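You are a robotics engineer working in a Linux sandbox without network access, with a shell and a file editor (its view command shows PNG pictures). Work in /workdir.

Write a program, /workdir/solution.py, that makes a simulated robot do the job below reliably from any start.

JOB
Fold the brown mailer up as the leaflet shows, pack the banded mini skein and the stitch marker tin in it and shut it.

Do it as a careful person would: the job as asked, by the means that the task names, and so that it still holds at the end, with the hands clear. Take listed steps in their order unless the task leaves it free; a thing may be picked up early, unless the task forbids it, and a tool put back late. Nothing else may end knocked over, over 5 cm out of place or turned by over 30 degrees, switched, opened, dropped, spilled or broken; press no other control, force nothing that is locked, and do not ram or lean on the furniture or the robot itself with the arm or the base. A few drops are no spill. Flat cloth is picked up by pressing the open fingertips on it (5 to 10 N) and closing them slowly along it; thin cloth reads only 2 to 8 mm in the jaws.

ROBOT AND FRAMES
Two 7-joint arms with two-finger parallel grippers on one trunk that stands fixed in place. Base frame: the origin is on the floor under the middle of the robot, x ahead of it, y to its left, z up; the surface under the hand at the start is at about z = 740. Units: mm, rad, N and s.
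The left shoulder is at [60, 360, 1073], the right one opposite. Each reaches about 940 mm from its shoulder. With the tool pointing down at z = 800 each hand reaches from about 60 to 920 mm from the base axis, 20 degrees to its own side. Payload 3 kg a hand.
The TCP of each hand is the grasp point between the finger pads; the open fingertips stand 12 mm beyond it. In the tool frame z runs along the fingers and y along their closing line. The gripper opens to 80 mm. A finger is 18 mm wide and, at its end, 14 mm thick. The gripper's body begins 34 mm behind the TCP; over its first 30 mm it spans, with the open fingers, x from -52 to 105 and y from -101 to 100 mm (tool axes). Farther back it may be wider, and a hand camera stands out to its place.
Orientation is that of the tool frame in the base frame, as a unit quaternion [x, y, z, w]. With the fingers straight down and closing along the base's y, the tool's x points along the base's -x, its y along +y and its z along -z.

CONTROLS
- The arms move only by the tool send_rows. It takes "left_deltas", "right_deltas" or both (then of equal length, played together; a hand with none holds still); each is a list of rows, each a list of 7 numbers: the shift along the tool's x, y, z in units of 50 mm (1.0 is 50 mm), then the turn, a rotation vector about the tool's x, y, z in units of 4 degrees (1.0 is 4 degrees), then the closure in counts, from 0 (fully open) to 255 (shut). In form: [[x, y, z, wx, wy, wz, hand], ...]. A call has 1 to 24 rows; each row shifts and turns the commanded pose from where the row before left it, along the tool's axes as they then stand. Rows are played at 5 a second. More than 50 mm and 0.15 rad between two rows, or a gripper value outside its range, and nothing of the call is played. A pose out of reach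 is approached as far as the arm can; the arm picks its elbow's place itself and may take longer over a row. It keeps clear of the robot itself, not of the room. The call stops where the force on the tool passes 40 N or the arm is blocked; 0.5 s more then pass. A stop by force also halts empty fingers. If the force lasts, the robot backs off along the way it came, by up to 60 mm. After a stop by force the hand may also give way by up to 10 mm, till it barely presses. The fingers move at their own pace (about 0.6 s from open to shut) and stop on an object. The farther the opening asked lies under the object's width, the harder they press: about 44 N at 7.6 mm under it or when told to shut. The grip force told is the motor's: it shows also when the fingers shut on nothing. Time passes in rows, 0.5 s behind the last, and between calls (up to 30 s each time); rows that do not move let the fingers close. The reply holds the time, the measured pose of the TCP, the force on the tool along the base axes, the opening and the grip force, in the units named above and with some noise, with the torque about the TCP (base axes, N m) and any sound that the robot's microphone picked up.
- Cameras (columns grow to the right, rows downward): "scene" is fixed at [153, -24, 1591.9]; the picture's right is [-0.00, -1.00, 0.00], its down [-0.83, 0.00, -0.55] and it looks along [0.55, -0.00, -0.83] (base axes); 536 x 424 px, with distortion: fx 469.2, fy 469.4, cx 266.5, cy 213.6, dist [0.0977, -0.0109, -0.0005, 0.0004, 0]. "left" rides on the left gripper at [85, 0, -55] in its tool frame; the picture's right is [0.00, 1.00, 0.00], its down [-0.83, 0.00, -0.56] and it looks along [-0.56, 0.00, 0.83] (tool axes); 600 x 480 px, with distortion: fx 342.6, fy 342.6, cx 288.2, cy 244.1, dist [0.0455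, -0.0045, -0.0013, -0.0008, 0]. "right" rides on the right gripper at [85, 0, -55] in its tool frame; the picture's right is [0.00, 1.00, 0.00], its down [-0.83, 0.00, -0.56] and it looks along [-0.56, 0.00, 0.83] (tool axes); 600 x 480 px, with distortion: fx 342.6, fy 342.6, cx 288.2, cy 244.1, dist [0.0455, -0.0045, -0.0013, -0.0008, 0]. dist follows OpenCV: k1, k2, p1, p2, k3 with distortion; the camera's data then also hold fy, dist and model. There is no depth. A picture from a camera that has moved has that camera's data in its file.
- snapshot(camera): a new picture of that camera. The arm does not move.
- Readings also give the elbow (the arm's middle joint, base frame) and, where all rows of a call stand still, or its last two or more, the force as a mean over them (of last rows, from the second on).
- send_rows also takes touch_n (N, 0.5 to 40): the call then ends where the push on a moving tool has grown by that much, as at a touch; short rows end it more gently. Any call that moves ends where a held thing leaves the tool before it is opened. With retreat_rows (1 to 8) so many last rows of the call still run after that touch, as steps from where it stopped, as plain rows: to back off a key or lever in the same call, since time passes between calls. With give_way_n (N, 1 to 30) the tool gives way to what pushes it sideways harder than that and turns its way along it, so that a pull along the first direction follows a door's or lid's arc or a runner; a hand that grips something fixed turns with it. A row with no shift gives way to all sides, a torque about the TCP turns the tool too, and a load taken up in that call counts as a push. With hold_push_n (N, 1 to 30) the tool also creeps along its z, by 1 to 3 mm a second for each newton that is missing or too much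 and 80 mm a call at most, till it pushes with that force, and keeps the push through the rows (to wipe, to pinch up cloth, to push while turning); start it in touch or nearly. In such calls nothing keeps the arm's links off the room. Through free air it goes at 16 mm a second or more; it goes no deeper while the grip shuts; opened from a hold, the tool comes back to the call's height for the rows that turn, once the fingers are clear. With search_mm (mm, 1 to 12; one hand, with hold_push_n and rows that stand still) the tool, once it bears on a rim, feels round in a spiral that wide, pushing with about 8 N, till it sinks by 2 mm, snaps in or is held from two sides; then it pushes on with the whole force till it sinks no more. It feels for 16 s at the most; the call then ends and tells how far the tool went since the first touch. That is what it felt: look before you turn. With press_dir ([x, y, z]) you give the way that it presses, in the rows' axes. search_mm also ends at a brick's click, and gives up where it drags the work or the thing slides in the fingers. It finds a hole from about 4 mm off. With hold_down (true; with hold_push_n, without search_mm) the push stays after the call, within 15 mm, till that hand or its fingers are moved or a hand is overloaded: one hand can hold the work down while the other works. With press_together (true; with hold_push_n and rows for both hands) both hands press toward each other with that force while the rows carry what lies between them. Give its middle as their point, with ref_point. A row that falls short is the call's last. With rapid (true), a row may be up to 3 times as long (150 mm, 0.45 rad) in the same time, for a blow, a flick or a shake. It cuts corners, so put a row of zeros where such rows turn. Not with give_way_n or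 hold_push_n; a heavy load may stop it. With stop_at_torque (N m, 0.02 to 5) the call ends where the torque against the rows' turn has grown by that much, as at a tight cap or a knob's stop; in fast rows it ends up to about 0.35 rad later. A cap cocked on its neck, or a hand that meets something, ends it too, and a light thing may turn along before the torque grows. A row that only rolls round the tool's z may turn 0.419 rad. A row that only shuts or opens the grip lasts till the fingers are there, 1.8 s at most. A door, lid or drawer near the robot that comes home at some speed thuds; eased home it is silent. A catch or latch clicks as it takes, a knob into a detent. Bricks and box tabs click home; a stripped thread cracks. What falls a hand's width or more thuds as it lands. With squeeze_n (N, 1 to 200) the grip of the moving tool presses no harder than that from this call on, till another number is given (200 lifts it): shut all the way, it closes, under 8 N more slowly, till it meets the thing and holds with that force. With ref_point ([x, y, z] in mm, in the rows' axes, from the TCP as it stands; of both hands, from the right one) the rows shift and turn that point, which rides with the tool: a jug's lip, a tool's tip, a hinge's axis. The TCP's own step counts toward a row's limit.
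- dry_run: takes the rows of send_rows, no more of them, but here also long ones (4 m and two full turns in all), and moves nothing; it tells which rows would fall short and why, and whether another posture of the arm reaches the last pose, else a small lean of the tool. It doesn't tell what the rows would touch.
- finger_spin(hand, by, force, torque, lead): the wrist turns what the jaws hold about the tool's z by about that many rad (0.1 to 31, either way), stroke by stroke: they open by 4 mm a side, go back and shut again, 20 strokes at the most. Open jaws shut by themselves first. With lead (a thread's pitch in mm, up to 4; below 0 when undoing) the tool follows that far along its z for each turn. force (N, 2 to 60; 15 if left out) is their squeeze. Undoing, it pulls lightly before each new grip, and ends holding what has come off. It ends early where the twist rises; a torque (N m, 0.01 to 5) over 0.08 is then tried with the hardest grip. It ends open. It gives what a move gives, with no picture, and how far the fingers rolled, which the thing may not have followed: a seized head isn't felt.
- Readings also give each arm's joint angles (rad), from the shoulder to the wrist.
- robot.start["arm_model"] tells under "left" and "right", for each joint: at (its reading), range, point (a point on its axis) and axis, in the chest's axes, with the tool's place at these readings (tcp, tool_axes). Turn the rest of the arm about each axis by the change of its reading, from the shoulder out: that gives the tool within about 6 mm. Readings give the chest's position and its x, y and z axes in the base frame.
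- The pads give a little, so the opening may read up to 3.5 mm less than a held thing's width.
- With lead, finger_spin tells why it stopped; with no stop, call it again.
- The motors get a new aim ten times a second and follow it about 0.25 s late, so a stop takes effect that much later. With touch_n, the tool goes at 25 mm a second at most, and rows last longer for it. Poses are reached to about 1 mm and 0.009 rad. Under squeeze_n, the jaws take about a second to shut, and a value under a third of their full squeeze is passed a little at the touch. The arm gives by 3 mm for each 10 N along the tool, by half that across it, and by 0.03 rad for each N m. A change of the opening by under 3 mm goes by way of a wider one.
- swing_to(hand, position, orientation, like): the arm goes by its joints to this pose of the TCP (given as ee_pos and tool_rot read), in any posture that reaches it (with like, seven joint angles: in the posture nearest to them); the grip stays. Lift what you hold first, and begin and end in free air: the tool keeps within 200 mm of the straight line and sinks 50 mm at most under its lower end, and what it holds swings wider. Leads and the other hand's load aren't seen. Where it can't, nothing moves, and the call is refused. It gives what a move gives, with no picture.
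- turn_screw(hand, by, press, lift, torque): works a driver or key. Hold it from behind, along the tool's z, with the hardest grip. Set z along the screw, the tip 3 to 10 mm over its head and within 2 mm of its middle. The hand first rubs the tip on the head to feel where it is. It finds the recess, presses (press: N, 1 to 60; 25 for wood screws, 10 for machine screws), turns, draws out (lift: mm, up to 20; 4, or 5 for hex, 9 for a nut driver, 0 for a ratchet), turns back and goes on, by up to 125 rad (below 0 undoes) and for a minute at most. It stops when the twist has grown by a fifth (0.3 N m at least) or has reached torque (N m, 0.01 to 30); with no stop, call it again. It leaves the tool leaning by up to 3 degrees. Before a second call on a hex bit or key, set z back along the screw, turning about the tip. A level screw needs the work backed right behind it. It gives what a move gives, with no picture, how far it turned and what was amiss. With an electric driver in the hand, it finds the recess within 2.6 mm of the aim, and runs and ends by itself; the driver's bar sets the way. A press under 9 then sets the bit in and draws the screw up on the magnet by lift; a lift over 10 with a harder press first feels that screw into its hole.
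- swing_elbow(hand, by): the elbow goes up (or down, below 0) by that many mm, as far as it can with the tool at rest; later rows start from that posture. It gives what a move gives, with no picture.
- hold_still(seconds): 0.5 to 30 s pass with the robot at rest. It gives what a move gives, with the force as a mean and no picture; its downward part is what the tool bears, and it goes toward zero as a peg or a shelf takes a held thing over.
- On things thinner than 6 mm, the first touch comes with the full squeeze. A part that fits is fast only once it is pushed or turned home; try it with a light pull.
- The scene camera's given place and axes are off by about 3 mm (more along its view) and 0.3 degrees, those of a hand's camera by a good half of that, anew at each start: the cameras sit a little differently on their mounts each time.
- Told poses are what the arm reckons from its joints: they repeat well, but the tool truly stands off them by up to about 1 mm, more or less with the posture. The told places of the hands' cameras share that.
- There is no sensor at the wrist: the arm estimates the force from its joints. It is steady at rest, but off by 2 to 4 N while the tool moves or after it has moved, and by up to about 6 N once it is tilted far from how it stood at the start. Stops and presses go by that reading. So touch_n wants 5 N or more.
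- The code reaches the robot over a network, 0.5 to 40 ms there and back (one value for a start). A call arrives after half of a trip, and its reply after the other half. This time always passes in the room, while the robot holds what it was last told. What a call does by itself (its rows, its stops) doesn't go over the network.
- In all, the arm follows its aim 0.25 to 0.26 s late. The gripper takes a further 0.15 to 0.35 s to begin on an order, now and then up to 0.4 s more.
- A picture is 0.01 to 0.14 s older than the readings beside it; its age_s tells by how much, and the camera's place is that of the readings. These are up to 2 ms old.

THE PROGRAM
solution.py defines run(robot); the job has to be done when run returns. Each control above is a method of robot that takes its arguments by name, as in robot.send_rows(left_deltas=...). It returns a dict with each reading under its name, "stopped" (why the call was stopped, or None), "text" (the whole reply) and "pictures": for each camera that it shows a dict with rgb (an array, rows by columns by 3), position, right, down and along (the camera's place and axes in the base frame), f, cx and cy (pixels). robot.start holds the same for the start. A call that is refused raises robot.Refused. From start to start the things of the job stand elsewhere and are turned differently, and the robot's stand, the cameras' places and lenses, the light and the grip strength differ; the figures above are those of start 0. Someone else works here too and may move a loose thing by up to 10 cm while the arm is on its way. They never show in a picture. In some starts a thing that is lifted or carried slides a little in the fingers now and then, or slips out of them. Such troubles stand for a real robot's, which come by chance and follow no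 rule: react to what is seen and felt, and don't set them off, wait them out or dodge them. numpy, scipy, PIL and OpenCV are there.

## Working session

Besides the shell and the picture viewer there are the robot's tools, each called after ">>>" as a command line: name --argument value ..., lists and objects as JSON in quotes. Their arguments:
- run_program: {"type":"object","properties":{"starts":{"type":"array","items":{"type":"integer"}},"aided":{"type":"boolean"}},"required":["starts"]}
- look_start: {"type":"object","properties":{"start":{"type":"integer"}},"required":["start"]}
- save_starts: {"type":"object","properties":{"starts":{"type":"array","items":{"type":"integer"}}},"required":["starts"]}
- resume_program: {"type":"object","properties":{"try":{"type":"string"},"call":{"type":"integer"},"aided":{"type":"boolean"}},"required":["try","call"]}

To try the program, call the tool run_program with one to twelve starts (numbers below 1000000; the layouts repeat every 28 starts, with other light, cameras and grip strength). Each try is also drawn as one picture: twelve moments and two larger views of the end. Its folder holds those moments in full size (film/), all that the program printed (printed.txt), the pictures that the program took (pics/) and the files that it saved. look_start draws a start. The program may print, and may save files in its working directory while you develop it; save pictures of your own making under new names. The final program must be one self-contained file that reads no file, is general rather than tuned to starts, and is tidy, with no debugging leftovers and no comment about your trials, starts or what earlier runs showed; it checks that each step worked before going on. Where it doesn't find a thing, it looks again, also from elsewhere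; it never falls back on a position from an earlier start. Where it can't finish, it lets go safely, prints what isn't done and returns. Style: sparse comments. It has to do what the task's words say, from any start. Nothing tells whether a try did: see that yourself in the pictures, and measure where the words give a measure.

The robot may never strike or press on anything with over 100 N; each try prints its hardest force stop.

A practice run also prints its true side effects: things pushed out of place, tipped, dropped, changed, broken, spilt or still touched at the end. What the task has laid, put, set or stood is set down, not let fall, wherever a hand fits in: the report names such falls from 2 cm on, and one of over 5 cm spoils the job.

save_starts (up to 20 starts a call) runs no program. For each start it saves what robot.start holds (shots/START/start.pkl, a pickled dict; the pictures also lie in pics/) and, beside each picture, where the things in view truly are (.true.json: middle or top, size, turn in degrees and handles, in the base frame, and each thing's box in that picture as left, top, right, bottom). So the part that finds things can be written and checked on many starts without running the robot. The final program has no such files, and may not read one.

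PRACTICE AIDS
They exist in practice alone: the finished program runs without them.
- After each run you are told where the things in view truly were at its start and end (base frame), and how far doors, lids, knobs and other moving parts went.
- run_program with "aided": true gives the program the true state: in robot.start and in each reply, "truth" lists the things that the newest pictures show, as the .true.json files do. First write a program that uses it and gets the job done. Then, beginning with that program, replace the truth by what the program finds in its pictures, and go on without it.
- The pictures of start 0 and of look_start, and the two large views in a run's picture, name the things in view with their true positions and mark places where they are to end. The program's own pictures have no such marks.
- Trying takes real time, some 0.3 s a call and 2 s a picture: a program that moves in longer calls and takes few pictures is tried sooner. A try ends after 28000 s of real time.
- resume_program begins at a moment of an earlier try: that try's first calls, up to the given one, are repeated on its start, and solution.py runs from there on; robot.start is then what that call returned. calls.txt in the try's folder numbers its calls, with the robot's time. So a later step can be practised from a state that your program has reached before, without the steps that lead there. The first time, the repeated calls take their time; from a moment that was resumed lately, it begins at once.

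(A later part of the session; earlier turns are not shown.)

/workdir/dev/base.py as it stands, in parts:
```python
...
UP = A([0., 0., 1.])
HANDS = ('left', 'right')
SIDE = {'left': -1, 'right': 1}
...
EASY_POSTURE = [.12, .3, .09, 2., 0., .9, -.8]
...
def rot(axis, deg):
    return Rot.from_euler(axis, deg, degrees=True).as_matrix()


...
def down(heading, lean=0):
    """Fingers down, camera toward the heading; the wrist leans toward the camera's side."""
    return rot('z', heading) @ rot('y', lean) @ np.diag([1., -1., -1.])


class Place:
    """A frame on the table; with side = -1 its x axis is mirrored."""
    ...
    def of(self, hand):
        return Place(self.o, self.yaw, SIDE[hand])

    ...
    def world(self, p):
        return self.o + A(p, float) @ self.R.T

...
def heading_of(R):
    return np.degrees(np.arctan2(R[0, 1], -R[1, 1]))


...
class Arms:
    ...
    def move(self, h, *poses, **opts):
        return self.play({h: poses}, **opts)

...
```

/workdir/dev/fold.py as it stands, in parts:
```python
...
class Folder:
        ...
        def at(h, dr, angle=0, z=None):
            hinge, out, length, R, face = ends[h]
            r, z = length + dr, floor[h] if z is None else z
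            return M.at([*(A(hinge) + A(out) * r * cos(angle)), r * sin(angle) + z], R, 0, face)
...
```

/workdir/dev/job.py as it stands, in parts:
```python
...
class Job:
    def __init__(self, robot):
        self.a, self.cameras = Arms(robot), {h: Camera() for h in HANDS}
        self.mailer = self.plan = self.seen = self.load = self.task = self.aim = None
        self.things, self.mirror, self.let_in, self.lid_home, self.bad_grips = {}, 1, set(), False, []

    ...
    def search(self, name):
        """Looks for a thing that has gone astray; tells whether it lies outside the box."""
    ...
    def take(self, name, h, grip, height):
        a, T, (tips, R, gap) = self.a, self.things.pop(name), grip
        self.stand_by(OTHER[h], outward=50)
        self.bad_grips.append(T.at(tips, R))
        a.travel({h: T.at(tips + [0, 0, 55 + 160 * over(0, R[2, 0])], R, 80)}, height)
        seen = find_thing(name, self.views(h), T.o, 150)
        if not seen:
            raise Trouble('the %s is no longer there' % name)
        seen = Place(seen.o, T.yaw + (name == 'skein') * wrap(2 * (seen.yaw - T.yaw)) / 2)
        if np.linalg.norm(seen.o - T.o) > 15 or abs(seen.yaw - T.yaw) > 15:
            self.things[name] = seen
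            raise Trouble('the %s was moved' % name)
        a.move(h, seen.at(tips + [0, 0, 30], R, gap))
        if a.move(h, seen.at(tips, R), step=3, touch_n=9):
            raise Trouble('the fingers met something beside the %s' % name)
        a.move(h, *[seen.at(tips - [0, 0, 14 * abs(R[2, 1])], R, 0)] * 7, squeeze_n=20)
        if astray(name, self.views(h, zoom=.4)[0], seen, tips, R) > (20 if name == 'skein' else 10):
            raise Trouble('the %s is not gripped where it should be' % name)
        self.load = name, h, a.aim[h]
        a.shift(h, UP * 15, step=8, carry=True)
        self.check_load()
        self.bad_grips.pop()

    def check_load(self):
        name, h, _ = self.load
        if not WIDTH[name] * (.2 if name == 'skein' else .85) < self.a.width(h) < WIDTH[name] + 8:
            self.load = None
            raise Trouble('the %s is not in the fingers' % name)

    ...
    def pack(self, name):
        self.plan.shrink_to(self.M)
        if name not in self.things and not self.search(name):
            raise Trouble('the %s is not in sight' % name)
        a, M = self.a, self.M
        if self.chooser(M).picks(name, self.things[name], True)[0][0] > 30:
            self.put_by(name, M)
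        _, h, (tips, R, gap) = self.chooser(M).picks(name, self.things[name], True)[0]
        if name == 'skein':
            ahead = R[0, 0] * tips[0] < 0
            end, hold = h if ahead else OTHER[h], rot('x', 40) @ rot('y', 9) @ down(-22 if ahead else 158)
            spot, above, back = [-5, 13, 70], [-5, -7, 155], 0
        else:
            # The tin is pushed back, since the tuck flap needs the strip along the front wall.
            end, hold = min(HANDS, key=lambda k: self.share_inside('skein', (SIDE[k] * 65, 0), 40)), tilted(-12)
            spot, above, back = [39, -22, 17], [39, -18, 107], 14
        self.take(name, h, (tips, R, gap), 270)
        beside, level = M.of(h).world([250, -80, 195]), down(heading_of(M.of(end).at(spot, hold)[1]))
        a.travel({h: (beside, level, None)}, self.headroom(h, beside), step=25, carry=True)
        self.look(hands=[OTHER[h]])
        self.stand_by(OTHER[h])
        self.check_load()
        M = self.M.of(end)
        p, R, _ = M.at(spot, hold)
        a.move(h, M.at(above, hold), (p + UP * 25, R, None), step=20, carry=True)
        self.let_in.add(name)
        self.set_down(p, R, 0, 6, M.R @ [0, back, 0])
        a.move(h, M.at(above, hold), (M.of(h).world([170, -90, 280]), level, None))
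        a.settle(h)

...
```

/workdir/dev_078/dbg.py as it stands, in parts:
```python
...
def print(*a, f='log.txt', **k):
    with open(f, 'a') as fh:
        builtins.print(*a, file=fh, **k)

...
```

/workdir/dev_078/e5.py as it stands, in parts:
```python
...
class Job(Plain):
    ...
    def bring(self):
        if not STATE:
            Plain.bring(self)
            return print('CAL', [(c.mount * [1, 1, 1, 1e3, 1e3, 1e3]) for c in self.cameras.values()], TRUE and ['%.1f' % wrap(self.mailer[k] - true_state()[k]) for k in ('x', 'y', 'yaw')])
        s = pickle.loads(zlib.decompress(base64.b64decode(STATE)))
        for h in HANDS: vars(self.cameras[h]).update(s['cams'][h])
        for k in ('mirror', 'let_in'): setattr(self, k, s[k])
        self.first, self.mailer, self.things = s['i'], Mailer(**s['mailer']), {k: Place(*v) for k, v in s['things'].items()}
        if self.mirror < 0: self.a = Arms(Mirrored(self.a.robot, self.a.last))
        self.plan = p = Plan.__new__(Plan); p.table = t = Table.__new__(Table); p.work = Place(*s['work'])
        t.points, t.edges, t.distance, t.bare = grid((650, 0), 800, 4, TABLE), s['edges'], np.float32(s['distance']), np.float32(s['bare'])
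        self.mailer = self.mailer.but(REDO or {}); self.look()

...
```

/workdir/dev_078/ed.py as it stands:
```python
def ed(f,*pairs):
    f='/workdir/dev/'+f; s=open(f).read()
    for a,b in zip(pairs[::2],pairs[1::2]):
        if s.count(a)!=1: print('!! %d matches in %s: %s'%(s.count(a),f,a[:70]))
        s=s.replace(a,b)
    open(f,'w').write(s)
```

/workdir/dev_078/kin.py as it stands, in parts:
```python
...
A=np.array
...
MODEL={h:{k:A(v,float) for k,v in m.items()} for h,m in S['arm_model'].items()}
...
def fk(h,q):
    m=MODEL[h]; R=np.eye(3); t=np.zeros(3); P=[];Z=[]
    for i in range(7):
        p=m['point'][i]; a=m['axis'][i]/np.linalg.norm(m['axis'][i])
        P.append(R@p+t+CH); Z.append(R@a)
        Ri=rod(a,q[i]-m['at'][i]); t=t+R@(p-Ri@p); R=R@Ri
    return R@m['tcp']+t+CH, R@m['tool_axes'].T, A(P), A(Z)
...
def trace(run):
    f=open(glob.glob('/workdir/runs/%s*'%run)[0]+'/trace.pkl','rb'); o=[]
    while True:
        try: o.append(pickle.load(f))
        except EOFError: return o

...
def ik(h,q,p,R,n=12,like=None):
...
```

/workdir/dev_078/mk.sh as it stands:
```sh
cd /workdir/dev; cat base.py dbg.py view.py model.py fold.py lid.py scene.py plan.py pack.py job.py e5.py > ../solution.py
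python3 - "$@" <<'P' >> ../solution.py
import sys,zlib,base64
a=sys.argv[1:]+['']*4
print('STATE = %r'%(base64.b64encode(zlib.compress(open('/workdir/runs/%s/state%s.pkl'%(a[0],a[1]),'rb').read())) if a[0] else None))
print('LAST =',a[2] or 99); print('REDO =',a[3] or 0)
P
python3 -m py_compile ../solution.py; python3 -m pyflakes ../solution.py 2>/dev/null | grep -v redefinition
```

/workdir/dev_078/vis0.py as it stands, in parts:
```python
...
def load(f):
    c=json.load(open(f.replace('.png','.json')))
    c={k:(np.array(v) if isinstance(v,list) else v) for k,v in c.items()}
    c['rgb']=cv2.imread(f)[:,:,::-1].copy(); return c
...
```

```bash
cd /workdir; cat > /tmp/q.py <<'E'
import pickle,sys,glob,re,numpy as np
np.set_printoptions(precision=2,suppress=True,linewidth=200)
for d in sorted(glob.glob('runs/%s*'%sys.argv[1])):
    L=open(d+'/log.txt').read()
    m=re.search(r'STEP %s .* after call (\d+)'%sys.argv[2],L)
    if not m: continue
    lo=int(m[1]); m=re.search(r'STEP %d .* after call (\d+)'%(int(sys.argv[2])+1),L); hi=int(m[1]) if m else lo+20
    f=open(d+'/trace.pkl','rb'); print(d)
    lines={int(l.split()[0]):l for l in L.split('\n') if l[:1].isdigit()}
    while True:
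        try: n,name,r=pickle.load(f)
        except EOFError: break
        if lo<=n<=hi and n in lines and re.search(sys.argv[3],lines[n]):
            h='left' if ' l(' in lines[n] else 'right'
            print('  ',lines[n][:45].ljust(45),np.array(r[h+'_joint angles']),np.array(r[h+'_elbow']).round())
E
python3 /tmp/q.py 080 7 ' pack ' ; python3 /tmp/q.py 079 7 ' pack '
```

```text
runs/080_start215100
   278 556s pack l(391 349 183.0)w16.9           [-0.04 -0.43  0.09  2.91  0.07  0.67 -1.9 ] [   2.  350. 1394.]
   284 570s pack l(517 118 95.3)w16.9            [-1.36 -0.74  1.97  2.53 -0.57 -0.03 -0.36] [  85.  114. 1286.]
   290 579s pack l(392 267 268.3)w40.7           [ 0.05 -0.59  0.22  2.77  0.16  0.96 -1.75] [ -51.  348. 1380.]
runs/080_start332342
   291 586s pack l(368 367 182.8)w14.4           [-0.18 -0.53  0.2   2.98  0.16  0.68 -1.11] [ -25.  328. 1387.]
   297 600s pack l(494 127 95.1)w14.4            [-1.59 -0.62  2.23  2.72 -0.01 -0.56 -0.22] [ 130.  135. 1300.]
runs/080_start362102
   253 502s pack l(456 108 183.3)w15.6           [ 0.34 -0.02  0.23  2.48  0.01  0.67 -0.69] [ 124.  318. 1390.]
   259 514s pack l(513 -157 94.8)w15.6           [ 0.93  0.63 -0.13  1.87 -1.6   0.22  0.99] [ 220.  165. 1281.]
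   265 523s pack l(436 31 268.3)w40.8            [ 0.47 -0.09  0.24  2.31  0.03  0.92 -0.55] [  98.  318. 1395.]
runs/080_start558758
   248 492s pack l(458 107 183.2)w14.8           [ 0.44 -0.01  0.12  2.48 -0.    0.68 -0.68] [ 126.  317. 1390.]
   254 504s pack l(515 -159 95.9)w14.8           [ 1.11  0.66 -0.34  1.87 -1.49  0.13  0.97] [ 198.  144. 1276.]
   260 513s pack l(437 29 268.6)w41.3            [ 0.61 -0.08  0.1   2.3   0.02  0.92 -0.55] [ 102.  320. 1394.]
runs/080_start559545
   259 519s pack l(390 408 183.0)w16.0           [-0.04 -0.43 -0.12  2.91 -0.08  0.66 -1.98] [   3.  368. 1394.]
   260 520s pack l(390 408 183.0)w16.0           [-0.04 -0.43 -0.12  2.91 -0.08  0.66 -1.98] [   3.  368. 1394.]
   266 535s pack l(516 179 95.3)w16.0            [-1.38 -0.8   1.88  2.63 -0.64 -0.19 -0.36] [  92.  106. 1276.]
   272 544s pack l(392 328 268.1)w41.0           [ 0.07 -0.62  0.03  2.8   0.02  0.96 -1.82] [ -58.  365. 1378.]
runs/080_start61174
   252 512s pack l(457 146 183.1)w15.3           [ 0.42 -0.07  0.07  2.55  0.01  0.66 -0.76] [ 113.  330. 1394.]
   258 525s pack l(515 -118 94.9)w15.3           [ 0.99  0.59 -0.25  1.94 -1.76  0.15  1.17] [ 210.  169. 1292.]
   264 534s pack l(436 69 268.0)w40.5            [ 0.6  -0.15  0.05  2.38  0.01  0.91 -0.6 ] [  85.  337. 1398.]
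runs/079_start157928
   270 526s pack l(392 406 183.4)w16.5           [-0.22 -0.42  0.1   2.9   0.06  0.66 -1.15] [   8.  340. 1395.]
   276 542s pack l(518 164 94.9)w16.5            [-0.14  0.29  0.49  2.44 -2.39  0.36  1.51] [ 223.  344. 1356.]
   282 552s pack l(394 325 268.0)w40.8           [ 0.42 -0.64 -0.33  2.79 -0.23  0.98 -0.69] [ -45.  436. 1373.]
runs/079_start233621
   261 523s pack l(456 105 182.9)w14.8           [ 0.42 -0.01  0.15  2.48  0.01  0.67 -1.59] [ 126.  317. 1390.]
   262 524s pack l(457 106 182.3)w14.8           [ 0.42 -0.01  0.15  2.48  0.01  0.68 -1.6 ] [ 127.  317. 1390.]
   268 535s pack l(516 -150 94.6)w14.8           [ 0.94  0.64 -0.02  1.84 -1.22  0.63 -0.1 ] [ 212.  156. 1278.]
   274 545s pack l(437 27 268.6)w40.9            [ 0.54 -0.07  0.18  2.29  0.02  0.92 -1.46] [ 101.  318. 1394.]
runs/079_start285532
   250 500s pack l(457 108 183.2)w14.5           [ 0.43 -0.01  0.14  2.48 -0.    0.67 -1.59] [ 125.  318. 1390.]
   256 512s pack l(518 -148 95.1)w14.5           [ 0.96  0.64 -0.05  1.84 -1.2   0.62 -0.1 ] [ 208.  154. 1278.]
   262 521s pack l(438 28 267.9)w40.6            [ 0.57 -0.07  0.15  2.3   0.02  0.92 -1.46] [ 102.  318. 1394.]
runs/079_start617272
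   269 530s pack l(459 188 182.9)w15.4           [ 0.24 -0.11  0.18  2.6   0.03  0.65 -0.87] [ 100.  335. 1396.]
   275 542s pack l(513 -78 95.2)w15.4            [ 0.64  0.51  0.08  2.04 -1.97  0.26  1.2 ] [ 238.  219. 1308.]
   281 551s pack l(437 110 267.8)w41.5           [ 0.42 -0.22  0.16  2.46  0.05  0.9  -0.71] [  63.  344. 1399.]
runs/079_start678058
   296 572s pack l(386 404 182.8)w13.9           [-0.33 -0.45  0.23  2.92  0.16  0.67 -1.21] [   4.  321. 1392.]
   302 588s pack l(515 166 94.3)w13.9            [-1.13 -1.15  1.94  2.48  2.32  0.47 -2.07] [   2.   56. 1176.]
   308 597s pack l(388 325 268.3)w40.8           [-0.78 -0.94  0.86  2.76  0.72  1.22 -1.44] [ -55.  157. 1302.]
runs/079_start745035
   259 519s pack l(456 106 183.3)w14.4           [ 0.43 -0.01  0.14  2.48  0.    0.68 -1.59] [ 125.  317. 1390.]
   265 531s pack l(517 -148 95.1)w14.4           [ 0.95  0.64 -0.04  1.84 -1.22  0.62 -0.09] [ 209.  155. 1279.]
   271 540s pack l(437 29 268.5)w40.9            [ 0.56 -0.08  0.16  2.3   0.01  0.92 -1.45] [ 100.  319. 1395.]
runs/079_start769362
   297 582s pack l(456 108 183.1)w15.6           [ 0.37 -0.02  0.2   2.48  0.01  0.67 -0.69] [ 124.  318. 1390.]
   303 594s pack l(515 -157 95.4)w15.6           [ 0.96  0.63 -0.17  1.87 -1.58  0.21  0.99] [ 216.  161. 1280.]
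   309 603s pack l(436 30 268.6)w41.5            [ 0.5  -0.09  0.22  2.31  0.02  0.91 -0.55] [  98.  319. 1395.]
runs/079_start786197
   277 558s pack l(461 109 183.1)w14.8           [ 0.48 -0.01  0.08  2.47 -0.    0.68 -0.7 ] [ 128.  317. 1390.]
   283 570s pack l(515 -159 95.9)w14.8           [ 1.15  0.67 -0.4   1.87 -1.47  0.09  0.95] [ 193.  139. 1274.]
   289 579s pack l(441 31 268.8)w41.1            [ 0.65 -0.07  0.07  2.29  0.    0.92 -0.55] [ 104.  320. 1394.]
```

```bash
cd /workdir/dev; cat > t2.py <<'E'
from env import *
import kin
np.set_printoptions(precision=2)
lo,hi=kin.MODEL['left']['range'].T; E=A(EASY_POSTURE)
def follow(h,q,poses):
    m=9
    for p,R,*_ in poses:
        p0,R0=kin.fk(h,q)[:2]; w=Rot.from_matrix(R0.T@R).as_rotvec()
        n=int(max(np.linalg.norm(p-p0)/10,np.degrees(np.linalg.norm(w))/3))+1
        for t in np.linspace(0,1,n+1)[1:]:
            q,e,_=kin.ik(h,q,p0+(p-p0)*t,R0@Rot.from_rotvec(w*t).as_matrix()); m=min(m,np.minimum(q-lo,hi-q)[[0,1,2,4,5,6]].min())
    return q,m,e
if __name__=='__main__':
 for h in HANDS:
  for x,y in ((480,-130),(500,-50),(500,-130),(500,-250),(530,-150)):
   for hd,end in ((-22,1),(158,1),(-22,-1),(158,-1)):
    M=Place([x,y,740],-98,end); hold=rot('x',40)@rot('y',9)@down(hd)
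    if (hd==-22)!=(end==SIDE[h]): continue
    p,R,_=M.at([-5,13,70],hold); level=down(heading_of(R)); N=M.of(h); b=N.world([250,-80,195])
    qa,e0,_=kin.ik(h,E,b,level,60,E)
    way=eval(sys.argv[1])
    q,m,e=follow(h,qa,way+[M.at([-5,-7,155],hold),(p+UP*25,R),(p,R)])
    print(h[0],x,y,'%3d'%hd,q,'m %.2f e %.0f'%(m,e),kin.fk(h,q)[2][3].round())
E
python3 t2.py '[]'; echo; python3 t2.py '[(N.world([0,-130,215]),level)]'
```

```text
l 480 -130 158 [ 0.78  0.63  0.16  1.93 -1.41  0.69  0.05] m 1.03 e 0 [ 230.  173. 1280.]
l 480 -130 -22 [ 0.77  0.62  0.06  1.94 -1.84  0.32  1.16] m 0.82 e 0 [ 237.  182. 1283.]
l 500 -50 158 [ 0.6   0.54  0.21  2.09 -1.59  0.62  0.14] m 0.92 e 0 [ 241.  216. 1303.]
l 500 -50 -22 [ 0.55  0.54  0.16  2.06 -2.12  0.31  1.32] m 0.70 e 0 [ 252.  227. 1301.]
l 500 -130 158 [ 0.8   0.65  0.11  1.89 -1.38  0.65  0.01] m 1.03 e 0 [ 232.  170. 1275.]
l 500 -130 -22 [ 0.84  0.65 -0.05  1.89 -1.79  0.25  1.14] m 0.80 e 0 [ 234.  172. 1275.]
l 500 -250 158 [ 0.98  0.89  0.06  1.46 -1.1   0.77 -0.21] m 0.84 e 0 [ 221.  110. 1208.]
l 500 -250 -22 [ 1.06  0.85 -0.17  1.58 -1.19  0.28  0.71] m 0.86 e 0 [ 214.  112. 1219.]
l 530 -150 158 [ 0.86  0.72  0.03  1.76 -1.28  0.62 -0.09] m 1.00 e 0 [ 236.  154. 1255.]
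l 530 -150 -22 [ 1.01  0.74 -0.28  1.77 -1.56  0.12  1.  ] m 0.70 e 0 [ 224.  141. 1252.]
r 480 -130 -22 [-1.55 -0.72  2.19  2.71 -0.1  -0.57 -0.07] m 0.01 e 11 [ 121. -114. 1279.]
r 480 -130 158 [-0.42  0.54  0.99  2.48 -1.86  0.95  0.31] m 0.77 e 0 [ 271. -379. 1321.]
r 500 -50 -22 [-0.36  0.67  0.96  2.34 -2.13  0.78  1.18] m 0.66 e 0 [ 303. -378. 1290.]
r 500 -50 158 [ 0.19  0.48  0.52  2.27 -1.62  0.81  0.28] m 0.92 e 0 [ 257. -280. 1321.]
r 500 -130 -22 [-1.73 -0.68  2.35  2.65  0.02 -0.57 -0.25] m 0.00 e 3 [ 157. -128. 1281.]
r 500 -130 158 [-0.2   0.45  0.74  2.42 -1.81  0.81  0.31] m 0.80 e 0 [ 259. -343. 1332.]
r 500 -250 -22 [ 1.61  0.23 -1.23  2.97  0.14 -0.57 -0.76] m 0.00 e 96 [ 134. -259. 1375.]
r 500 -250 158 [-1.53 -0.99  1.91  2.71 -0.59 -0.49 -0.39] m 0.09 e 0 [ 127.  -78. 1224.]
r 530 -150 -22 [-1.84 -0.68  2.35  2.6  -0.08 -0.58 -0.25] m 0.00 e 7 [ 182. -140. 1281.]
r 530 -150 158 [-0.05  0.42  0.52  2.37 -1.82  0.69  0.3 ] m 0.80 e 0 [ 255. -329. 1333.]

l 480 -130 158 [ 0.9   0.62  0.03  1.93 -1.34  0.63  0.04] m 1.11 e 0 [ 214.  162. 1282.]
l 480 -130 -22 [ 0.85  0.62 -0.03  1.93 -1.82  0.28  1.18] m 0.85 e 0 [ 227.  173. 1282.]
l 500 -50 158 [ 0.72  0.53  0.08  2.09 -1.55  0.57  0.14] m 1.09 e 0 [ 229.  204. 1305.]
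l 500 -50 -22 [ 0.61  0.54  0.1   2.06 -2.12  0.28  1.35] m 0.73 e 0 [ 247.  220. 1301.]
l 500 -130 158 [ 0.89  0.65  0.    1.89 -1.32  0.6  -0.  ] m 1.08 e 0 [ 220.  160. 1275.]
l 500 -130 -22 [ 0.89  0.65 -0.1   1.88 -1.78  0.23  1.15] m 0.80 e 0 [ 229.  167. 1275.]
l 500 -250 158 [ 1.03  0.89 -0.    1.47 -1.05  0.75 -0.22] m 0.84 e 0 [ 214.  105. 1208.]
l 500 -250 -22 [ 1.07  0.86 -0.18  1.58 -1.18  0.27  0.7 ] m 0.85 e 0 [ 213.  111. 1219.]
l 530 -150 158 [ 0.91  0.72 -0.04  1.76 -1.24  0.59 -0.1 ] m 1.01 e 0 [ 228.  148. 1256.]
l 530 -150 -22 [ 0.99  0.74 -0.25  1.77 -1.57  0.14  1.  ] m 0.71 e 0 [ 227.  144. 1253.]
r 480 -130 -22 [-1.69 -0.63  2.37  2.71  0.16 -0.57 -0.35] m 0.00 e 10 [ 144. -135. 1294.]
r 480 -130 158 [ 0.1   0.34  0.47  2.46 -1.76  0.7   0.38] m 1.00 e 0 [ 230. -305. 1346.]
r 500 -50 -22 [ 0.24  0.44  0.36  2.29 -2.08  0.48  1.4 ] m 0.68 e 0 [ 250. -283. 1327.]
r 500 -50 158 [ 0.53  0.42  0.17  2.27 -1.53  0.67  0.28] m 1.13 e 0 [ 230. -245. 1328.]
r 500 -130 -22 [-0.36  0.47  0.78  2.43 -2.29  0.57  1.35] m 0.57 e 0 [ 263. -374. 1329.]
r 500 -130 158 [ 0.18  0.36  0.36  2.41 -1.75  0.66  0.35] m 1.01 e 0 [ 235. -298. 1342.]
r 500 -250 -22 [-1.43 -0.44  1.72  2.94 -0.25 -0.57 -0.35] m 0.00 e 92 [ 120. -203. 1353.]
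r 500 -250 158 [-0.78  0.46  1.01  2.58 -2.11  0.78  0.29] m 0.71 e 0 [ 238. -437. 1336.]
r 530 -150 -22 [-0.17  0.43  0.54  2.35 -2.35  0.44  1.42] m 0.51 e 0 [ 261. -352. 1330.]
r 530 -150 158 [ 0.19  0.38  0.27  2.36 -1.79  0.6   0.32] m 0.98 e 0 [ 243. -302. 1337.]
```

```bash
cd /workdir/dev; cat > t3.py <<'E'
from t2 import *
def cases(hands):
 for h in hands:
  for x,y in ((480,-50),(480,-130),(480,-190),(500,-130),(500,-250),(530,-150)):
   for hd in (-22,158):
    end=SIDE[h] if hd==-22 else -SIDE[h]
    M=Place([x,y,740],-98,end); hold=rot('x',40)@rot('y',9)@down(hd)
    p,R,_=M.at([-5,13,70],hold); level=down(heading_of(R)); N=M.of(h); b=N.world([250,-80,195])
    qa,e0,_=kin.ik(h,E,b,level,60,E)
    yield h,M,N,hold,p,R,level,qa
if __name__=='__main__':
 C=list(cases(['right']))
 for px,py,pz,tx,ty in itertools.product((0,80),(-60,),(200,260),(20,40),(-15,-30,-45)):
  o=[]
  for h,M,N,hold,p,R,level,qa in C:
    T=N.R@rot('x',tx)@rot('y',ty)@N.R.T
    q,m,e=follow(h,qa,[(N.world([px,py,pz]),T@level),M.at([-5,-7,155],hold),(p+UP*25,R),(p,R)])
    o.append('%.2f/%.1f'%(m,q[4]))
  print(px,py,pz,tx,ty,' '.join(o))
E
python3 t3.py
```

```text
0 -60 200 20 -15 0.70/-2.1 1.18/-1.6 0.57/-2.3 1.10/-1.8 0.00/-0.1 0.93/-1.9 0.56/-2.3 1.11/-1.8 0.00/-0.2 0.78/-2.1 0.51/-2.4 1.07/-1.8
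0 -60 200 20 -30 0.69/-2.1 1.23/-1.6 0.56/-2.3 1.10/-1.8 0.39/-2.5 0.94/-1.9 0.56/-2.3 1.11/-1.8 0.17/-2.7 0.78/-2.1 0.50/-2.4 1.07/-1.8
0 -60 200 20 -45 0.70/-2.1 1.25/-1.6 0.56/-2.3 1.11/-1.8 0.38/-2.5 0.94/-1.9 0.56/-2.3 1.11/-1.8 0.15/-2.7 0.78/-2.1 0.51/-2.4 1.07/-1.8
0 -60 200 40 -15 0.04/-0.8 1.05/-1.7 0.01/-0.2 0.95/-1.9 0.31/-2.6 0.95/-1.9 0.00/-0.1 0.94/-1.8 0.00/0.1 0.08/-0.6 0.01/-2.7 0.92/-1.8
0 -60 200 40 -30 0.75/-2.1 1.16/-1.6 0.01/-0.1 1.06/-1.8 0.38/-2.5 0.92/-1.9 0.57/-2.3 1.07/-1.8 0.00/0.1 0.77/-2.1 0.54/-2.3 1.04/-1.8
0 -60 200 40 -45 0.76/-2.1 1.21/-1.6 0.57/-2.3 1.07/-1.8 0.43/-2.4 0.92/-1.9 0.58/-2.3 1.08/-1.8 0.21/-2.6 0.77/-2.1 0.53/-2.3 1.05/-1.8
0 -60 260 20 -15 0.72/-2.1 1.24/-1.6 0.57/-2.3 1.09/-1.8 0.01/-0.1 0.93/-1.9 0.57/-2.3 1.10/-1.8 0.00/0.1 0.77/-2.1 0.52/-2.3 1.06/-1.8
0 -60 260 20 -30 0.70/-2.1 1.24/-1.6 0.57/-2.3 1.10/-1.8 0.00/0.1 0.94/-1.9 0.56/-2.3 1.10/-1.8 0.21/-2.6 0.78/-2.1 0.51/-2.4 1.07/-1.8
0 -60 260 20 -45 0.71/-2.1 1.24/-1.6 0.56/-2.3 1.10/-1.8 0.40/-2.5 0.94/-1.9 0.56/-2.3 1.11/-1.8 0.17/-2.7 0.78/-2.1 0.51/-2.4 1.07/-1.8
0 -60 260 40 -15 0.07/-0.8 1.14/-1.7 0.00/0.1 0.99/-1.9 0.37/-2.5 0.93/-1.9 0.00/0.1 1.02/-1.8 0.02/0.1 0.08/-0.6 0.00/-0.1 1.00/-1.9
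0 -60 260 40 -30 0.74/-2.1 1.21/-1.6 0.01/-0.2 1.05/-1.8 0.01/-0.1 0.90/-2.0 0.00/-2.6 1.06/-1.8 0.02/0.1 0.76/-2.1 0.55/-2.3 1.03/-1.8
0 -60 260 40 -45 0.75/-2.1 1.24/-1.6 0.57/-2.3 1.07/-1.8 0.00/0.3 0.92/-1.9 0.58/-2.3 1.08/-1.8 0.00/0.2 0.77/-2.1 0.54/-2.3 1.04/-1.8
80 -60 200 20 -15 0.75/-2.1 1.17/-1.6 0.00/0.0 1.06/-1.8 0.00/-0.2 0.90/-1.9 0.58/-2.3 1.08/-1.8 0.00/0.2 0.77/-2.1 0.53/-2.3 1.06/-1.8
80 -60 200 20 -30 0.72/-2.1 1.24/-1.6 0.57/-2.3 1.09/-1.8 0.01/-0.1 0.93/-1.9 0.57/-2.3 1.10/-1.8 0.21/-2.7 0.78/-2.1 0.52/-2.3 1.06/-1.8
80 -60 200 20 -45 0.72/-2.1 1.25/-1.6 0.56/-2.3 1.10/-1.8 0.40/-2.5 0.94/-1.9 0.56/-2.3 1.10/-1.8 0.16/-2.7 0.78/-2.1 0.51/-2.3 1.07/-1.8
80 -60 200 40 -15 0.13/-0.5 1.00/-1.7 0.54/-2.3 0.97/-1.8 0.16/-2.6 0.97/-1.9 0.01/-0.2 0.49/-1.0 0.14/-2.7 0.68/-2.1 0.00/-0.1 0.84/-1.9
80 -60 200 40 -30 0.01/-0.9 1.14/-1.7 0.01/-0.1 1.02/-1.8 0.31/-2.6 0.95/-1.9 0.00/0.1 1.04/-1.8 0.00/0.1 0.75/-2.1 0.55/-2.3 1.02/-1.8
80 -60 200 40 -45 0.74/-2.1 1.21/-1.6 0.01/-0.2 1.06/-1.8 0.37/-2.5 0.91/-1.9 0.58/-2.3 1.07/-1.8 0.00/-0.2 0.77/-2.1 0.54/-2.3 1.04/-1.8
80 -60 260 20 -15 0.75/-2.1 1.23/-1.6 0.00/0.1 1.05/-1.8 0.00/-0.2 0.86/-2.0 0.00/-0.0 1.07/-1.8 0.00/0.2 0.74/-2.1 0.54/-2.3 1.05/-1.8
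80 -60 260 20 -30 0.74/-2.1 1.24/-1.6 0.00/-2.6 1.08/-1.8 0.00/0.1 0.93/-1.9 0.58/-2.3 1.09/-1.8 0.00/0.0 0.77/-2.1 0.52/-2.3 1.06/-1.8
80 -60 260 20 -45 0.73/-2.1 1.24/-1.6 0.57/-2.3 1.09/-1.8 0.00/0.2 0.94/-1.9 0.57/-2.3 1.10/-1.8 0.20/-2.7 0.78/-2.1 0.52/-2.3 1.06/-1.8
80 -60 260 40 -15 0.14/-0.5 1.11/-1.7 0.00/0.1 0.50/-1.1 0.24/-2.6 0.96/-1.9 0.00/0.0 0.49/-1.0 0.13/-2.7 0.72/-2.1 0.00/-0.0 0.92/-1.9
80 -60 260 40 -30 0.04/-0.9 1.20/-1.7 0.00/0.1 1.01/-1.8 0.35/-2.5 0.92/-1.9 0.01/-0.1 1.03/-1.8 0.00/0.2 0.00/-0.8 0.02/-2.7 1.01/-1.8
80 -60 260 40 -45 0.74/-2.1 1.23/-1.6 0.00/-0.1 1.05/-1.8 0.01/-0.0 0.91/-2.0 0.58/-2.3 1.06/-1.8 0.01/0.2 0.77/-2.1 0.54/-2.3 1.03/-1.8
```

```bash
cd /workdir/dev; cat > t4.py <<'E'
from t3 import *
C=list(cases(['right']))
for px,py,pz,tx,ty in ((0,-60,200,20,-35),(0,-60,180,15,-35),(-20,-60,180,20,-35),(0,-70,170,10,-35)):
  o=[];o2=[];o3=[]
  for h,M,N,hold,p,R,level,qa in C:
    T=N.R@rot('x',tx)@rot('y',ty)@N.R.T; w=(N.world([px,py,pz]),T@level)
    q,m,e=follow(h,qa,[w,M.at([-5,-7,155],hold),(p+UP*25,R),(p,R)])
    o.append('%.2f/%.1f'%(m,q[4]))
    for oo,ww in ((o2,[]),(o3,[w])):
        q2,m,e=follow(h,q,[(p+UP*25,R),M.at([-5,-7,155],hold),*ww,(N.world([170,-90,280]),level)])
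        oo.append('%.2f/%4.1f'%(m,q2[4]))
  print(px,py,pz,tx,ty);print(' '.join(o));print(' '.join(o2));print(' '.join(o3))
E
python3 t4.py
```

```text
0 -60 200 20 -35
0.69/-2.1 1.24/-1.6 0.56/-2.3 1.11/-1.8 0.38/-2.5 0.94/-1.9 0.56/-2.3 1.11/-1.8 0.16/-2.7 0.78/-2.1 0.50/-2.4 1.07/-1.8
0.71/-0.0 1.07/-0.1 0.58/-0.2 0.95/-0.2 0.00/-2.8 0.84/-0.3 0.58/-0.1 0.95/-0.2 0.00/-2.8 0.74/-0.3 0.52/-0.1 0.92/-0.1
0.71/ 0.2 1.14/ 0.1 0.58/ 0.1 1.04/-0.0 0.40/ 0.0 0.97/-0.1 0.58/ 0.1 1.11/-0.0 0.17/-0.1 0.80/-0.2 0.52/ 0.0 1.10/-0.0
0 -60 180 15 -35
0.68/-2.1 1.24/-1.5 0.55/-2.3 1.11/-1.7 0.36/-2.5 0.95/-1.9 0.55/-2.3 1.12/-1.7 0.14/-2.7 0.78/-2.1 0.50/-2.4 1.08/-1.8
0.69/-0.0 1.08/-0.1 0.57/-0.2 0.96/-0.2 0.38/-0.4 0.86/-0.3 0.57/-0.2 0.96/-0.2 0.00/-2.8 0.76/-0.3 0.51/-0.1 0.93/-0.2
0.69/ 0.2 1.14/ 0.0 0.57/ 0.1 1.03/-0.0 0.38/ 0.0 0.97/-0.1 0.57/ 0.1 1.11/-0.0 0.15/-0.1 0.80/-0.2 0.51/ 0.0 1.10/-0.0
-20 -60 180 20 -35
0.68/-2.1 1.23/-1.6 0.55/-2.3 1.11/-1.8 0.37/-2.5 0.95/-1.9 0.55/-2.3 1.11/-1.7 0.15/-2.7 0.78/-2.1 0.50/-2.4 1.08/-1.8
0.70/-0.0 1.07/-0.1 0.57/-0.2 0.95/-0.2 0.00/-2.8 0.85/-0.3 0.57/-0.1 0.95/-0.2 0.03/-2.7 0.75/-0.3 0.52/-0.1 0.93/-0.2
0.70/ 0.2 1.14/ 0.1 0.57/ 0.1 1.04/-0.0 0.39/ 0.0 0.97/-0.1 0.57/ 0.1 1.11/-0.0 0.16/-0.1 0.80/-0.2 0.52/ 0.0 1.10/-0.0
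0 -70 170 10 -35
0.66/-2.1 1.25/-1.5 0.55/-2.3 1.12/-1.7 0.35/-2.5 0.95/-1.9 0.55/-2.3 1.12/-1.7 0.13/-2.7 0.78/-2.1 0.49/-2.4 1.09/-1.8
0.68/-0.0 1.08/-0.1 0.57/-0.2 0.97/-0.2 0.37/-0.4 0.86/-0.3 0.57/-0.2 0.96/-0.2 0.03/-2.7 0.77/-0.3 0.51/-0.1 0.94/-0.2
0.68/ 0.2 1.14/ 0.0 0.57/ 0.1 1.03/-0.0 0.37/ 0.0 0.97/-0.1 0.57/ 0.1 1.11/-0.0 0.14/-0.1 0.80/-0.2 0.51/ 0.0 1.11/-0.1
```

```bash
cd /workdir/dev; python3 - <<'E'
from ed import ed
ed('job.py','''        M = self.M.of(end)
        p, R, _ = M.at(spot, hold)
        a.move(h, M.at(above, hold), (p + UP * 25, R, None), step=20, carry=True)
''','''        M, N = self.M.of(end), self.M.of(h)
        (p, R, _), way = M.at(spot, hold), [M.at(above, hold)]
        if name == 'skein' and h == 'right':
            # The near arm's wrist has to swing outward on the way, or it ends at its stop.
            way.insert(0, (N.world([0, -60, 200]), N.R @ rot('x', 20) @ rot('y', -35) @ N.R.T @ level, None))
        a.move(h, *way, (p + UP * 25, R, None), step=20, carry=True)
''','''        a.move(h, M.at(above, hold), (M.of(h).world([170, -90, 280]), level, None))
''','''        a.move(h, *way[::-1], (N.world([170, -90, 280]), level, None))
''','''        self.check_load()
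        self.bad_grips.pop()
''','''        self.check_load()
''')
E
sed -i 's/bad_grips/used_grips/g' job.py pack.py; grep -n used_grips job.py pack.py; sh mk.sh 080_start332342 7
```

```text
job.py:9:        self.things, self.mirror, self.let_in, self.lid_home, self.used_grips = {}, 1, set(), False, []
job.py:16:        return Chooser(self.plan, self.things, self.used_grips, box)
job.py:68:        self.used_grips.append(T.at(tips, R))
pack.py:40:    def __init__(self, plan, things, used_grips, box):
pack.py:41:        self.plan, self.table, self.things, self.used_grips, self.box = plan, plan.table, things, used_grips, box
pack.py:51:        cost += 15 * sum(np.linalg.norm(p - pose[0]) < 25 and np.trace(R.T @ pose[1]) > 2.75 for p, R, _ in self.used_grips)
```

>>> resume_program --try "080_start332342" --call 281 --aided true

```text
start 332342: the program ran to its end; ended at 566 s after 5 calls; force stops 1, the hardest at 40 N; side effects: none; picture: runs/081_start332342/film.png
truly, at the start (base frame, mm): brown mailer middle [411.0, 291.0, 741.0], turned -53.0 degrees; banded mini skein middle [412.0, 589.0, 752.0], turned -20.0 degrees; brown mailer inside top [414.0, 294.0, 743.0], turned -53.0 degrees; stitch marker tin middle [389.0, 12.0, 749.0], turned 51.0 degrees; brown mailer left outer wall middle [334.0, 393.0, 741.0], turned to -0.0 degrees (shut 90.0, open 0.0); brown mailer left wall top middle [312.0, 422.0, 741.0], turned to 0.0 degrees (shut 90.0, open 0.0); brown mailer left back ear middle [411.0, 434.0, 741.0], turned to 0.0 degrees (shut 90.0, open 0.0); brown mailer left inner wall middle [290.0, 451.0, 741.0], turned to 0.0 degrees (shut 90.0, open 0.0); brown mailer left front ear middle [273.0, 330.0, 741.0], turned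 to -0.0 degrees (shut 90.0, open 0.0); brown mailer back wall middle [481.0, 344.0, 741.0], turned to -0.0 degrees (shut 90.0, open 0.0); brown mailer left lid wing middle [485.0, 481.0, 741.0], turned to 0.0 degrees (shut 90.0, open 0.0); brown mailer front wall middle [341.0, 239.0, 741.0], turned to 0.0 degrees (shut 90.0, open 0.0); brown mailer lid middle [549.0, 396.0, 741.0], turned to -0.0 degrees (shut 90.0, open 0.0); brown mailer right front ear middle [411.0, 149.0, 741.0], turned to -0.0 degrees (shut 90.0, open 0.0); brown mailer right inner wall middle [531.0, 132.0, 741.0], turned to 0.0 degrees (shut 90.0, open 0.0); brown mailer right wall top middle [509.0, 160.0, 741.0], turned to 0.0 degrees (shut 90.0, open 0.0)
truly, at the end (base frame, mm): brown mailer middle [481.0, 131.0, 741.0], turned -82.0 degrees; banded mini skein middle [412.0, 589.0, 752.0], turned -20.0 degrees; brown mailer inside top [485.0, 132.0, 743.0], turned -82.0 degrees; stitch marker tin middle [710.0, 495.0, 749.0], turned 51.0 degrees; brown mailer left lid wing middle [531.0, 246.0, 860.0], turned to 0.0 degrees (shut 90.0, open 0.0); brown mailer right lid wing middle [560.0, 34.0, 860.0], turned to 1.4 degrees (shut 90.0, open 0.0); brown mailer tuck flap middle [544.0, 140.0, 942.0], turned to 16.4 degrees (shut 90.0, open 0.0); brown mailer left wall top middle [469.0, 220.0, 809.0], turned to 89.1 degrees (shut 90.0, open 0.0); brown mailer right wall top middle [494.0, 42.0, 809.0], turned to 88.6 degrees (shut 90.0, open 0.0); brown mailer left front ear middle [438.0, 216.0, 774.0], turned to 89.5 degrees (shut 90.0, open 0.0); brown mailer left outer wall middle [468.0, 224.0, 775.0], turned to 89.6 degrees (shut 90.0, open 0.0); brown mailer right front ear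 middle [463.0, 37.0, 774.0], turned to 89.5 degrees (shut 90.0, open 0.0); brown mailer right outer wall middle [494.0, 38.0, 775.0], turned to 89.6 degrees (shut 90.0, open 0.0); brown mailer left inner wall middle [469.0, 217.0, 776.0], turned to 90.3 degrees (shut 90.0, open 0.0); brown mailer right inner wall middle [493.0, 45.0, 776.0], turned to 90.8 degrees (shut 90.0, open 0.0); brown mailer lid middle [546.0, 140.0, 860.0], turned to 0.7 degrees (shut 90.0, open 0.0)
truly, parts that move: brown mailer left outer wall turns from 90 (shut) to 0 (open) degrees: -0 at the start, -0 to 90.6 on the way, 89.6 at the end; brown mailer left wall top turns from 90 (shut) to 0 (open) degrees: 0 at the start, -4 to 90.4 on the way, 89.1 at the end; brown mailer left back ear turns from 90 (shut) to 0 (open) degrees: 0 at the start, 0 to 140.5 on the way, 89.4 at the end; brown mailer left inner wall turns from 90 (shut) to 0 (open) degrees: 0 at the start, 0 to 129.8 on the way, 90.3 at the end; brown mailer left front ear turns from 90 (shut) to 0 (open) degrees: -0 at the start, -39 to 159.6 on the way, 89.5 at the end; brown mailer back wall turns from 90 (shut) to 0 (open) degrees: -0 at the start, -0.2 to 133.1 on the way, 84.4 at the end; brown mailer left lid wing turns from 90 (shut) to 0 (open) degrees: 0 at the start, 0 to 0.1 on the way, 0 at the end; brown mailer front wall turns from 90 (shut) to 0 (open) degrees: 0 at the start, -0.2 to 151 on the way, 88.8 at the end
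Traceback (most recent call last):
```

```bash
cd /workdir; cat runs/081_start332342/log.txt | tail -30
```

```text
Traceback (most recent call last):
  File "solution.py", line 1754, in run
    try: _run(SPY)
         ~~~~^^^^^
  File "solution.py", line 1676, in run
    job.work()
    ~~~~~~~~^^
  File "solution.py", line 1665, in work
    self.tried(action)
    ~~~~~~~~~~^^^^^^^^
  File "solution.py", line 1628, in tried
    action()
    ~~~~~~^^
  File "solution.py", line 1561, in pack
    if self.chooser(M).picks(name, self.things[name], True)[0][0] > 30:
       ~~~~~~~~~~~~~~~~~~~~~^^^^^^^^^^^^^^^^^^^^^^^^^^^^^^^
  File "solution.py", line 1291, in picks
    return sorted(((cost + self.awkward(name, h, T.at(*grip), box), h, grip)
  File "solution.py", line 1291, in <genexpr>
    return sorted(((cost + self.awkward(name, h, T.at(*grip), box), h, grip)
                           ~~~~~~~~~~~~^^^^^^^^^^^^^^^^^^^^^^^^^^^
  File "solution.py", line 1275, in awkward
    + 2 * over(8, self.table.room(points)).max() + .1 * over(SIDE[h] * pose[0][1], 0))
                  ~~~~~~~~~~~~~~~^^^^^^^^
  File "solution.py", line 1116, in room
    if self.leaflet:
       ^^^^^^^^^^^^
AttributeError: 'Table' object has no attribute 'leaflet'
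```

```bash
cd /workdir/dev; python3 - <<'E'
from ed import ed
ed('e5.py',"p.work = Place(*s['work'])","p.work = Place(*s['work']); t.leaflet = None")
E
sh mk.sh 080_start332342 7; cat scene.py
```

```text
# Finding things on the table

TINT = {'skein': lambda rgb: ramp(purple(rgb), .05, .15), 'tin': lambda rgb: ramp(teal(rgb), .03, .12)}
TINTED = {'skein': [corners((17 * end, 52 * end), (-14, 14), (-14, 5)) for end in (-1, 1)],
          'tin': [A([(23 * cos(t), 23 * sin(t), 0) for t in range(0, 360, 30)])]}


def match(score, points, shape, yaws, ring):
    """The best place for a shape in a map, and its worth: the mean score within it less that round it."""
    step = points[1, 0, 0] - points[0, 0, 0]
    around = (cv2.distanceTransform(np.uint8(shape == 0), cv2.DIST_L2, 3) * step <= ring) & (shape == 0)
    stencil, n, best = np.float32(shape / shape.sum() - around / around.sum()), len(shape), (-9, None)
    for yaw in yaws:
        turned = cv2.warpAffine(stencil, cv2.getRotationMatrix2D((n // 2, n // 2), float(yaw), 1), (n, n))
        _, worth, _, (j, i) = cv2.minMaxLoc(cv2.filter2D(np.float32(score), -1, turned, borderType=cv2.BORDER_CONSTANT))
        if worth > best[0]:
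            best = worth, Place(points[i, j], yaw)
    return best


def find_thing(name, views, centre=(650, 0), half=700):
    step = 3 if half > 200 else 1
    points = grid(centre, half, step, TABLE + 17)
    x, y, _ = np.abs(np.moveaxis(grid((0, 0), 75, step, 0), -1, 0))
    if name == 'tin':
        # Its lid may glare in any one picture, so each picture counts.
        shape, yaws, ring, groups = np.hypot(x, y) < 22.5, [0], 10, [[v] for v in views]
    else:
        shape, yaws, ring, groups = (x > 17) & (x < 54) & (y < 16), range(0, 180, 2 * step), 17, [views]
    score = np.max([TINT[name](rgb) * seen for rgb, seen in (mosaic(group, points) for group in groups)], 0)
    worth, place = match(score, points, shape * 1., yaws, ring)
    return place if worth > .45 else None


def astray(name, view, T, tips, R):
    """How far from T a thing lies along the pads that grip it."""
    tint = (TINT[name](view.rgb) - .4) * view.clear

    def worth(shift):
        mask = np.zeros(tint.shape, np.uint8)
        for lump in TINTED[name]:
            cv2.fillConvexPoly(mask, cv2.convexHull(np.int32(view.pixel(T.world(lump + shift)))), 1)
        return (tint * mask).sum()
    along = A([1, 0, 0]) if name == 'skein' else R[:, 0]
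    return np.linalg.norm(max((tips * [1, 1, 0] + d * along for d in range(-57, 58, 3)), key=worth))


def find_blank(views):
    points = grid((650, 0), 700, 7, TABLE + 3)
    rgb, seen = mosaic(views, points)
    shape = Mailer(x=0, y=0, z=0, yaw=0).mask(lambda p: p[:, 1::-1] / 7 + 48, (97, 97))
    _, M = match(ramp(tan(rgb), .06, .13) * seen, points, shape * 1., range(0, 360, 3), 28)
    blank = Mailer(**pose_of(M)).fit(views, dict(x=15, y=15, yaw=4))
    return blank if blank.share > .6 else None


def patches(mask):
    """The measures of the connected patch that each pixel lies in; not a number outside all patches."""
    solid = cv2.morphologyEx(np.uint8(mask), cv2.MORPH_OPEN, np.ones((5, 5), np.uint8))
    _, patch, stats, _ = cv2.connectedComponentsWithStats(solid)
    return np.where(patch[..., None] > 0, stats[patch], np.nan)


class Table:
    """What a look from above tells of the table's edges and of the things to be left alone."""

    def __init__(self, views, blank, things):
        self.points = grid((650, 0), 800, 4, TABLE)
        xy = self.points[..., :2]
        rgb, seen = mosaic(views, self.points)
        colour = np.ptp(rgb, axis=-1) / (rgb.max(-1) + 8) * seen
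        bare = seen & (colour < .13) & (rgb.min(-1) > 55)
        own = self.spread(blank.mask(self.pixel, seen.shape)) < 10
        for name, T in things.items():
            x, y, _ = np.abs(np.moveaxis(T.local(self.points), -1, 0))
            own |= np.hypot(np.maximum(x - 40 * (name == 'skein'), 0), y) < 45
        top = bare & (patches(bare | own)[..., cv2.CC_STAT_AREA] > 3000)
        self.edges = self.find_edges(top, seen & ~bare & ~own & (purple(rgb) < .02), blank.place().world(PIVOT)[:2])
        other = np.uint8(((colour > .2) | (tan(rgb) > .05)) & seen & ~own & (self.margin(xy) > 12))
        other = cv2.morphologyEx(other, cv2.MORPH_OPEN, np.ones((4, 4), np.uint8))
        self.leaflet = self.find_leaflet(views, ~own & (self.margin(xy) > 0))
        self.distance = np.float32(self.spread(other) - self.spread(1 - other))
        self.bare = np.float32(self.spread(cv2.medianBlur(np.uint8(~bare & ~own), 5)))

    @staticmethod
    def spread(mask):
        return 4 * np.minimum(cv2.distanceTransform(np.uint8(mask == 0), cv2.DIST_L2, 5), 999)

    def pixel(self, points):
        return (points[..., :2] - self.points[0, 0, :2])[..., ::-1] / 4

    def find_edges(self, top, brown, inside):
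        """The longest straight border between table top and floor, and those at right angles to it."""
        floor = patches(brown)[..., cv2.CC_STAT_TOP] < self.pixel(inside)[1]
        slope = np.stack(np.gradient(cv2.GaussianBlur(np.float32(floor) - top, (0, 0), 2)), -1)
        border = top & (self.spread(floor) < 7) & (np.linalg.norm(slope, axis=-1) > .2)
        at = self.points[border][:, :2] - inside
        outward = slope[border] / np.linalg.norm(slope[border], axis=1, keepdims=True)

        def line(angle):
            normal = A([cos(angle), sin(angle)])
            counts, _ = np.histogram((at @ normal)[outward @ normal > .95], np.arange(60, 600, 2))
            votes = np.convolve(counts, np.ones(3), 'same')
            return votes.max(), angle, normal, inside @ normal + 63 + 2 * votes.argmax()
        main = max(map(line, np.arange(0, 360, .5)), key=lambda l: l[0])
        return [l[2:] for l in map(line, main[1] + A([0, 90, 270])) if l[0] > 15]

    def find_leaflet(self, views, where):
        """The middle of the leaflet's foot, found by its lowest row of drawings; y points behind it."""
        points = self.points + 42 * UP
        rgb, seen = mosaic(views, points)
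        x, y, _ = np.abs(np.moveaxis(grid((0, 0), 220, 4, 0), -1, 0))
        drawings = np.hypot(np.minimum(x, np.abs(x - 134)) / 54, y / 36) < 1
        worth, row = match(ramp(tan(rgb), .03, .09) * seen * where, points, drawings * 1., range(-180, 0, 2), 22)
        return Place(row.world([0, -28, -42]), row.yaw) if worth > .3 else None

    def margin(self, points):
        """How far points lie within the table's edges."""
        return np.min([offset - points[..., :2] @ normal for normal, offset in self.edges + [(A([-1, 0]), -180)]], 0)

    def room(self, points):
        """How far points are from the leaflet, which leans back, and from the other things, which are low."""
        level = sample(self.distance, self.pixel(points).reshape(len(points), -1, 2)).reshape(points.shape[:-1])
        room = level + .7 * (points[..., 2] - TABLE)
        if self.leaflet:
            x, y, z = np.moveaxis(self.leaflet.local(points), -1, 0)
            room = np.minimum(room, np.max([np.abs(x) - 210, z * sin(30) - y * cos(30), z - 265, y - 193], 0))
        return room
```

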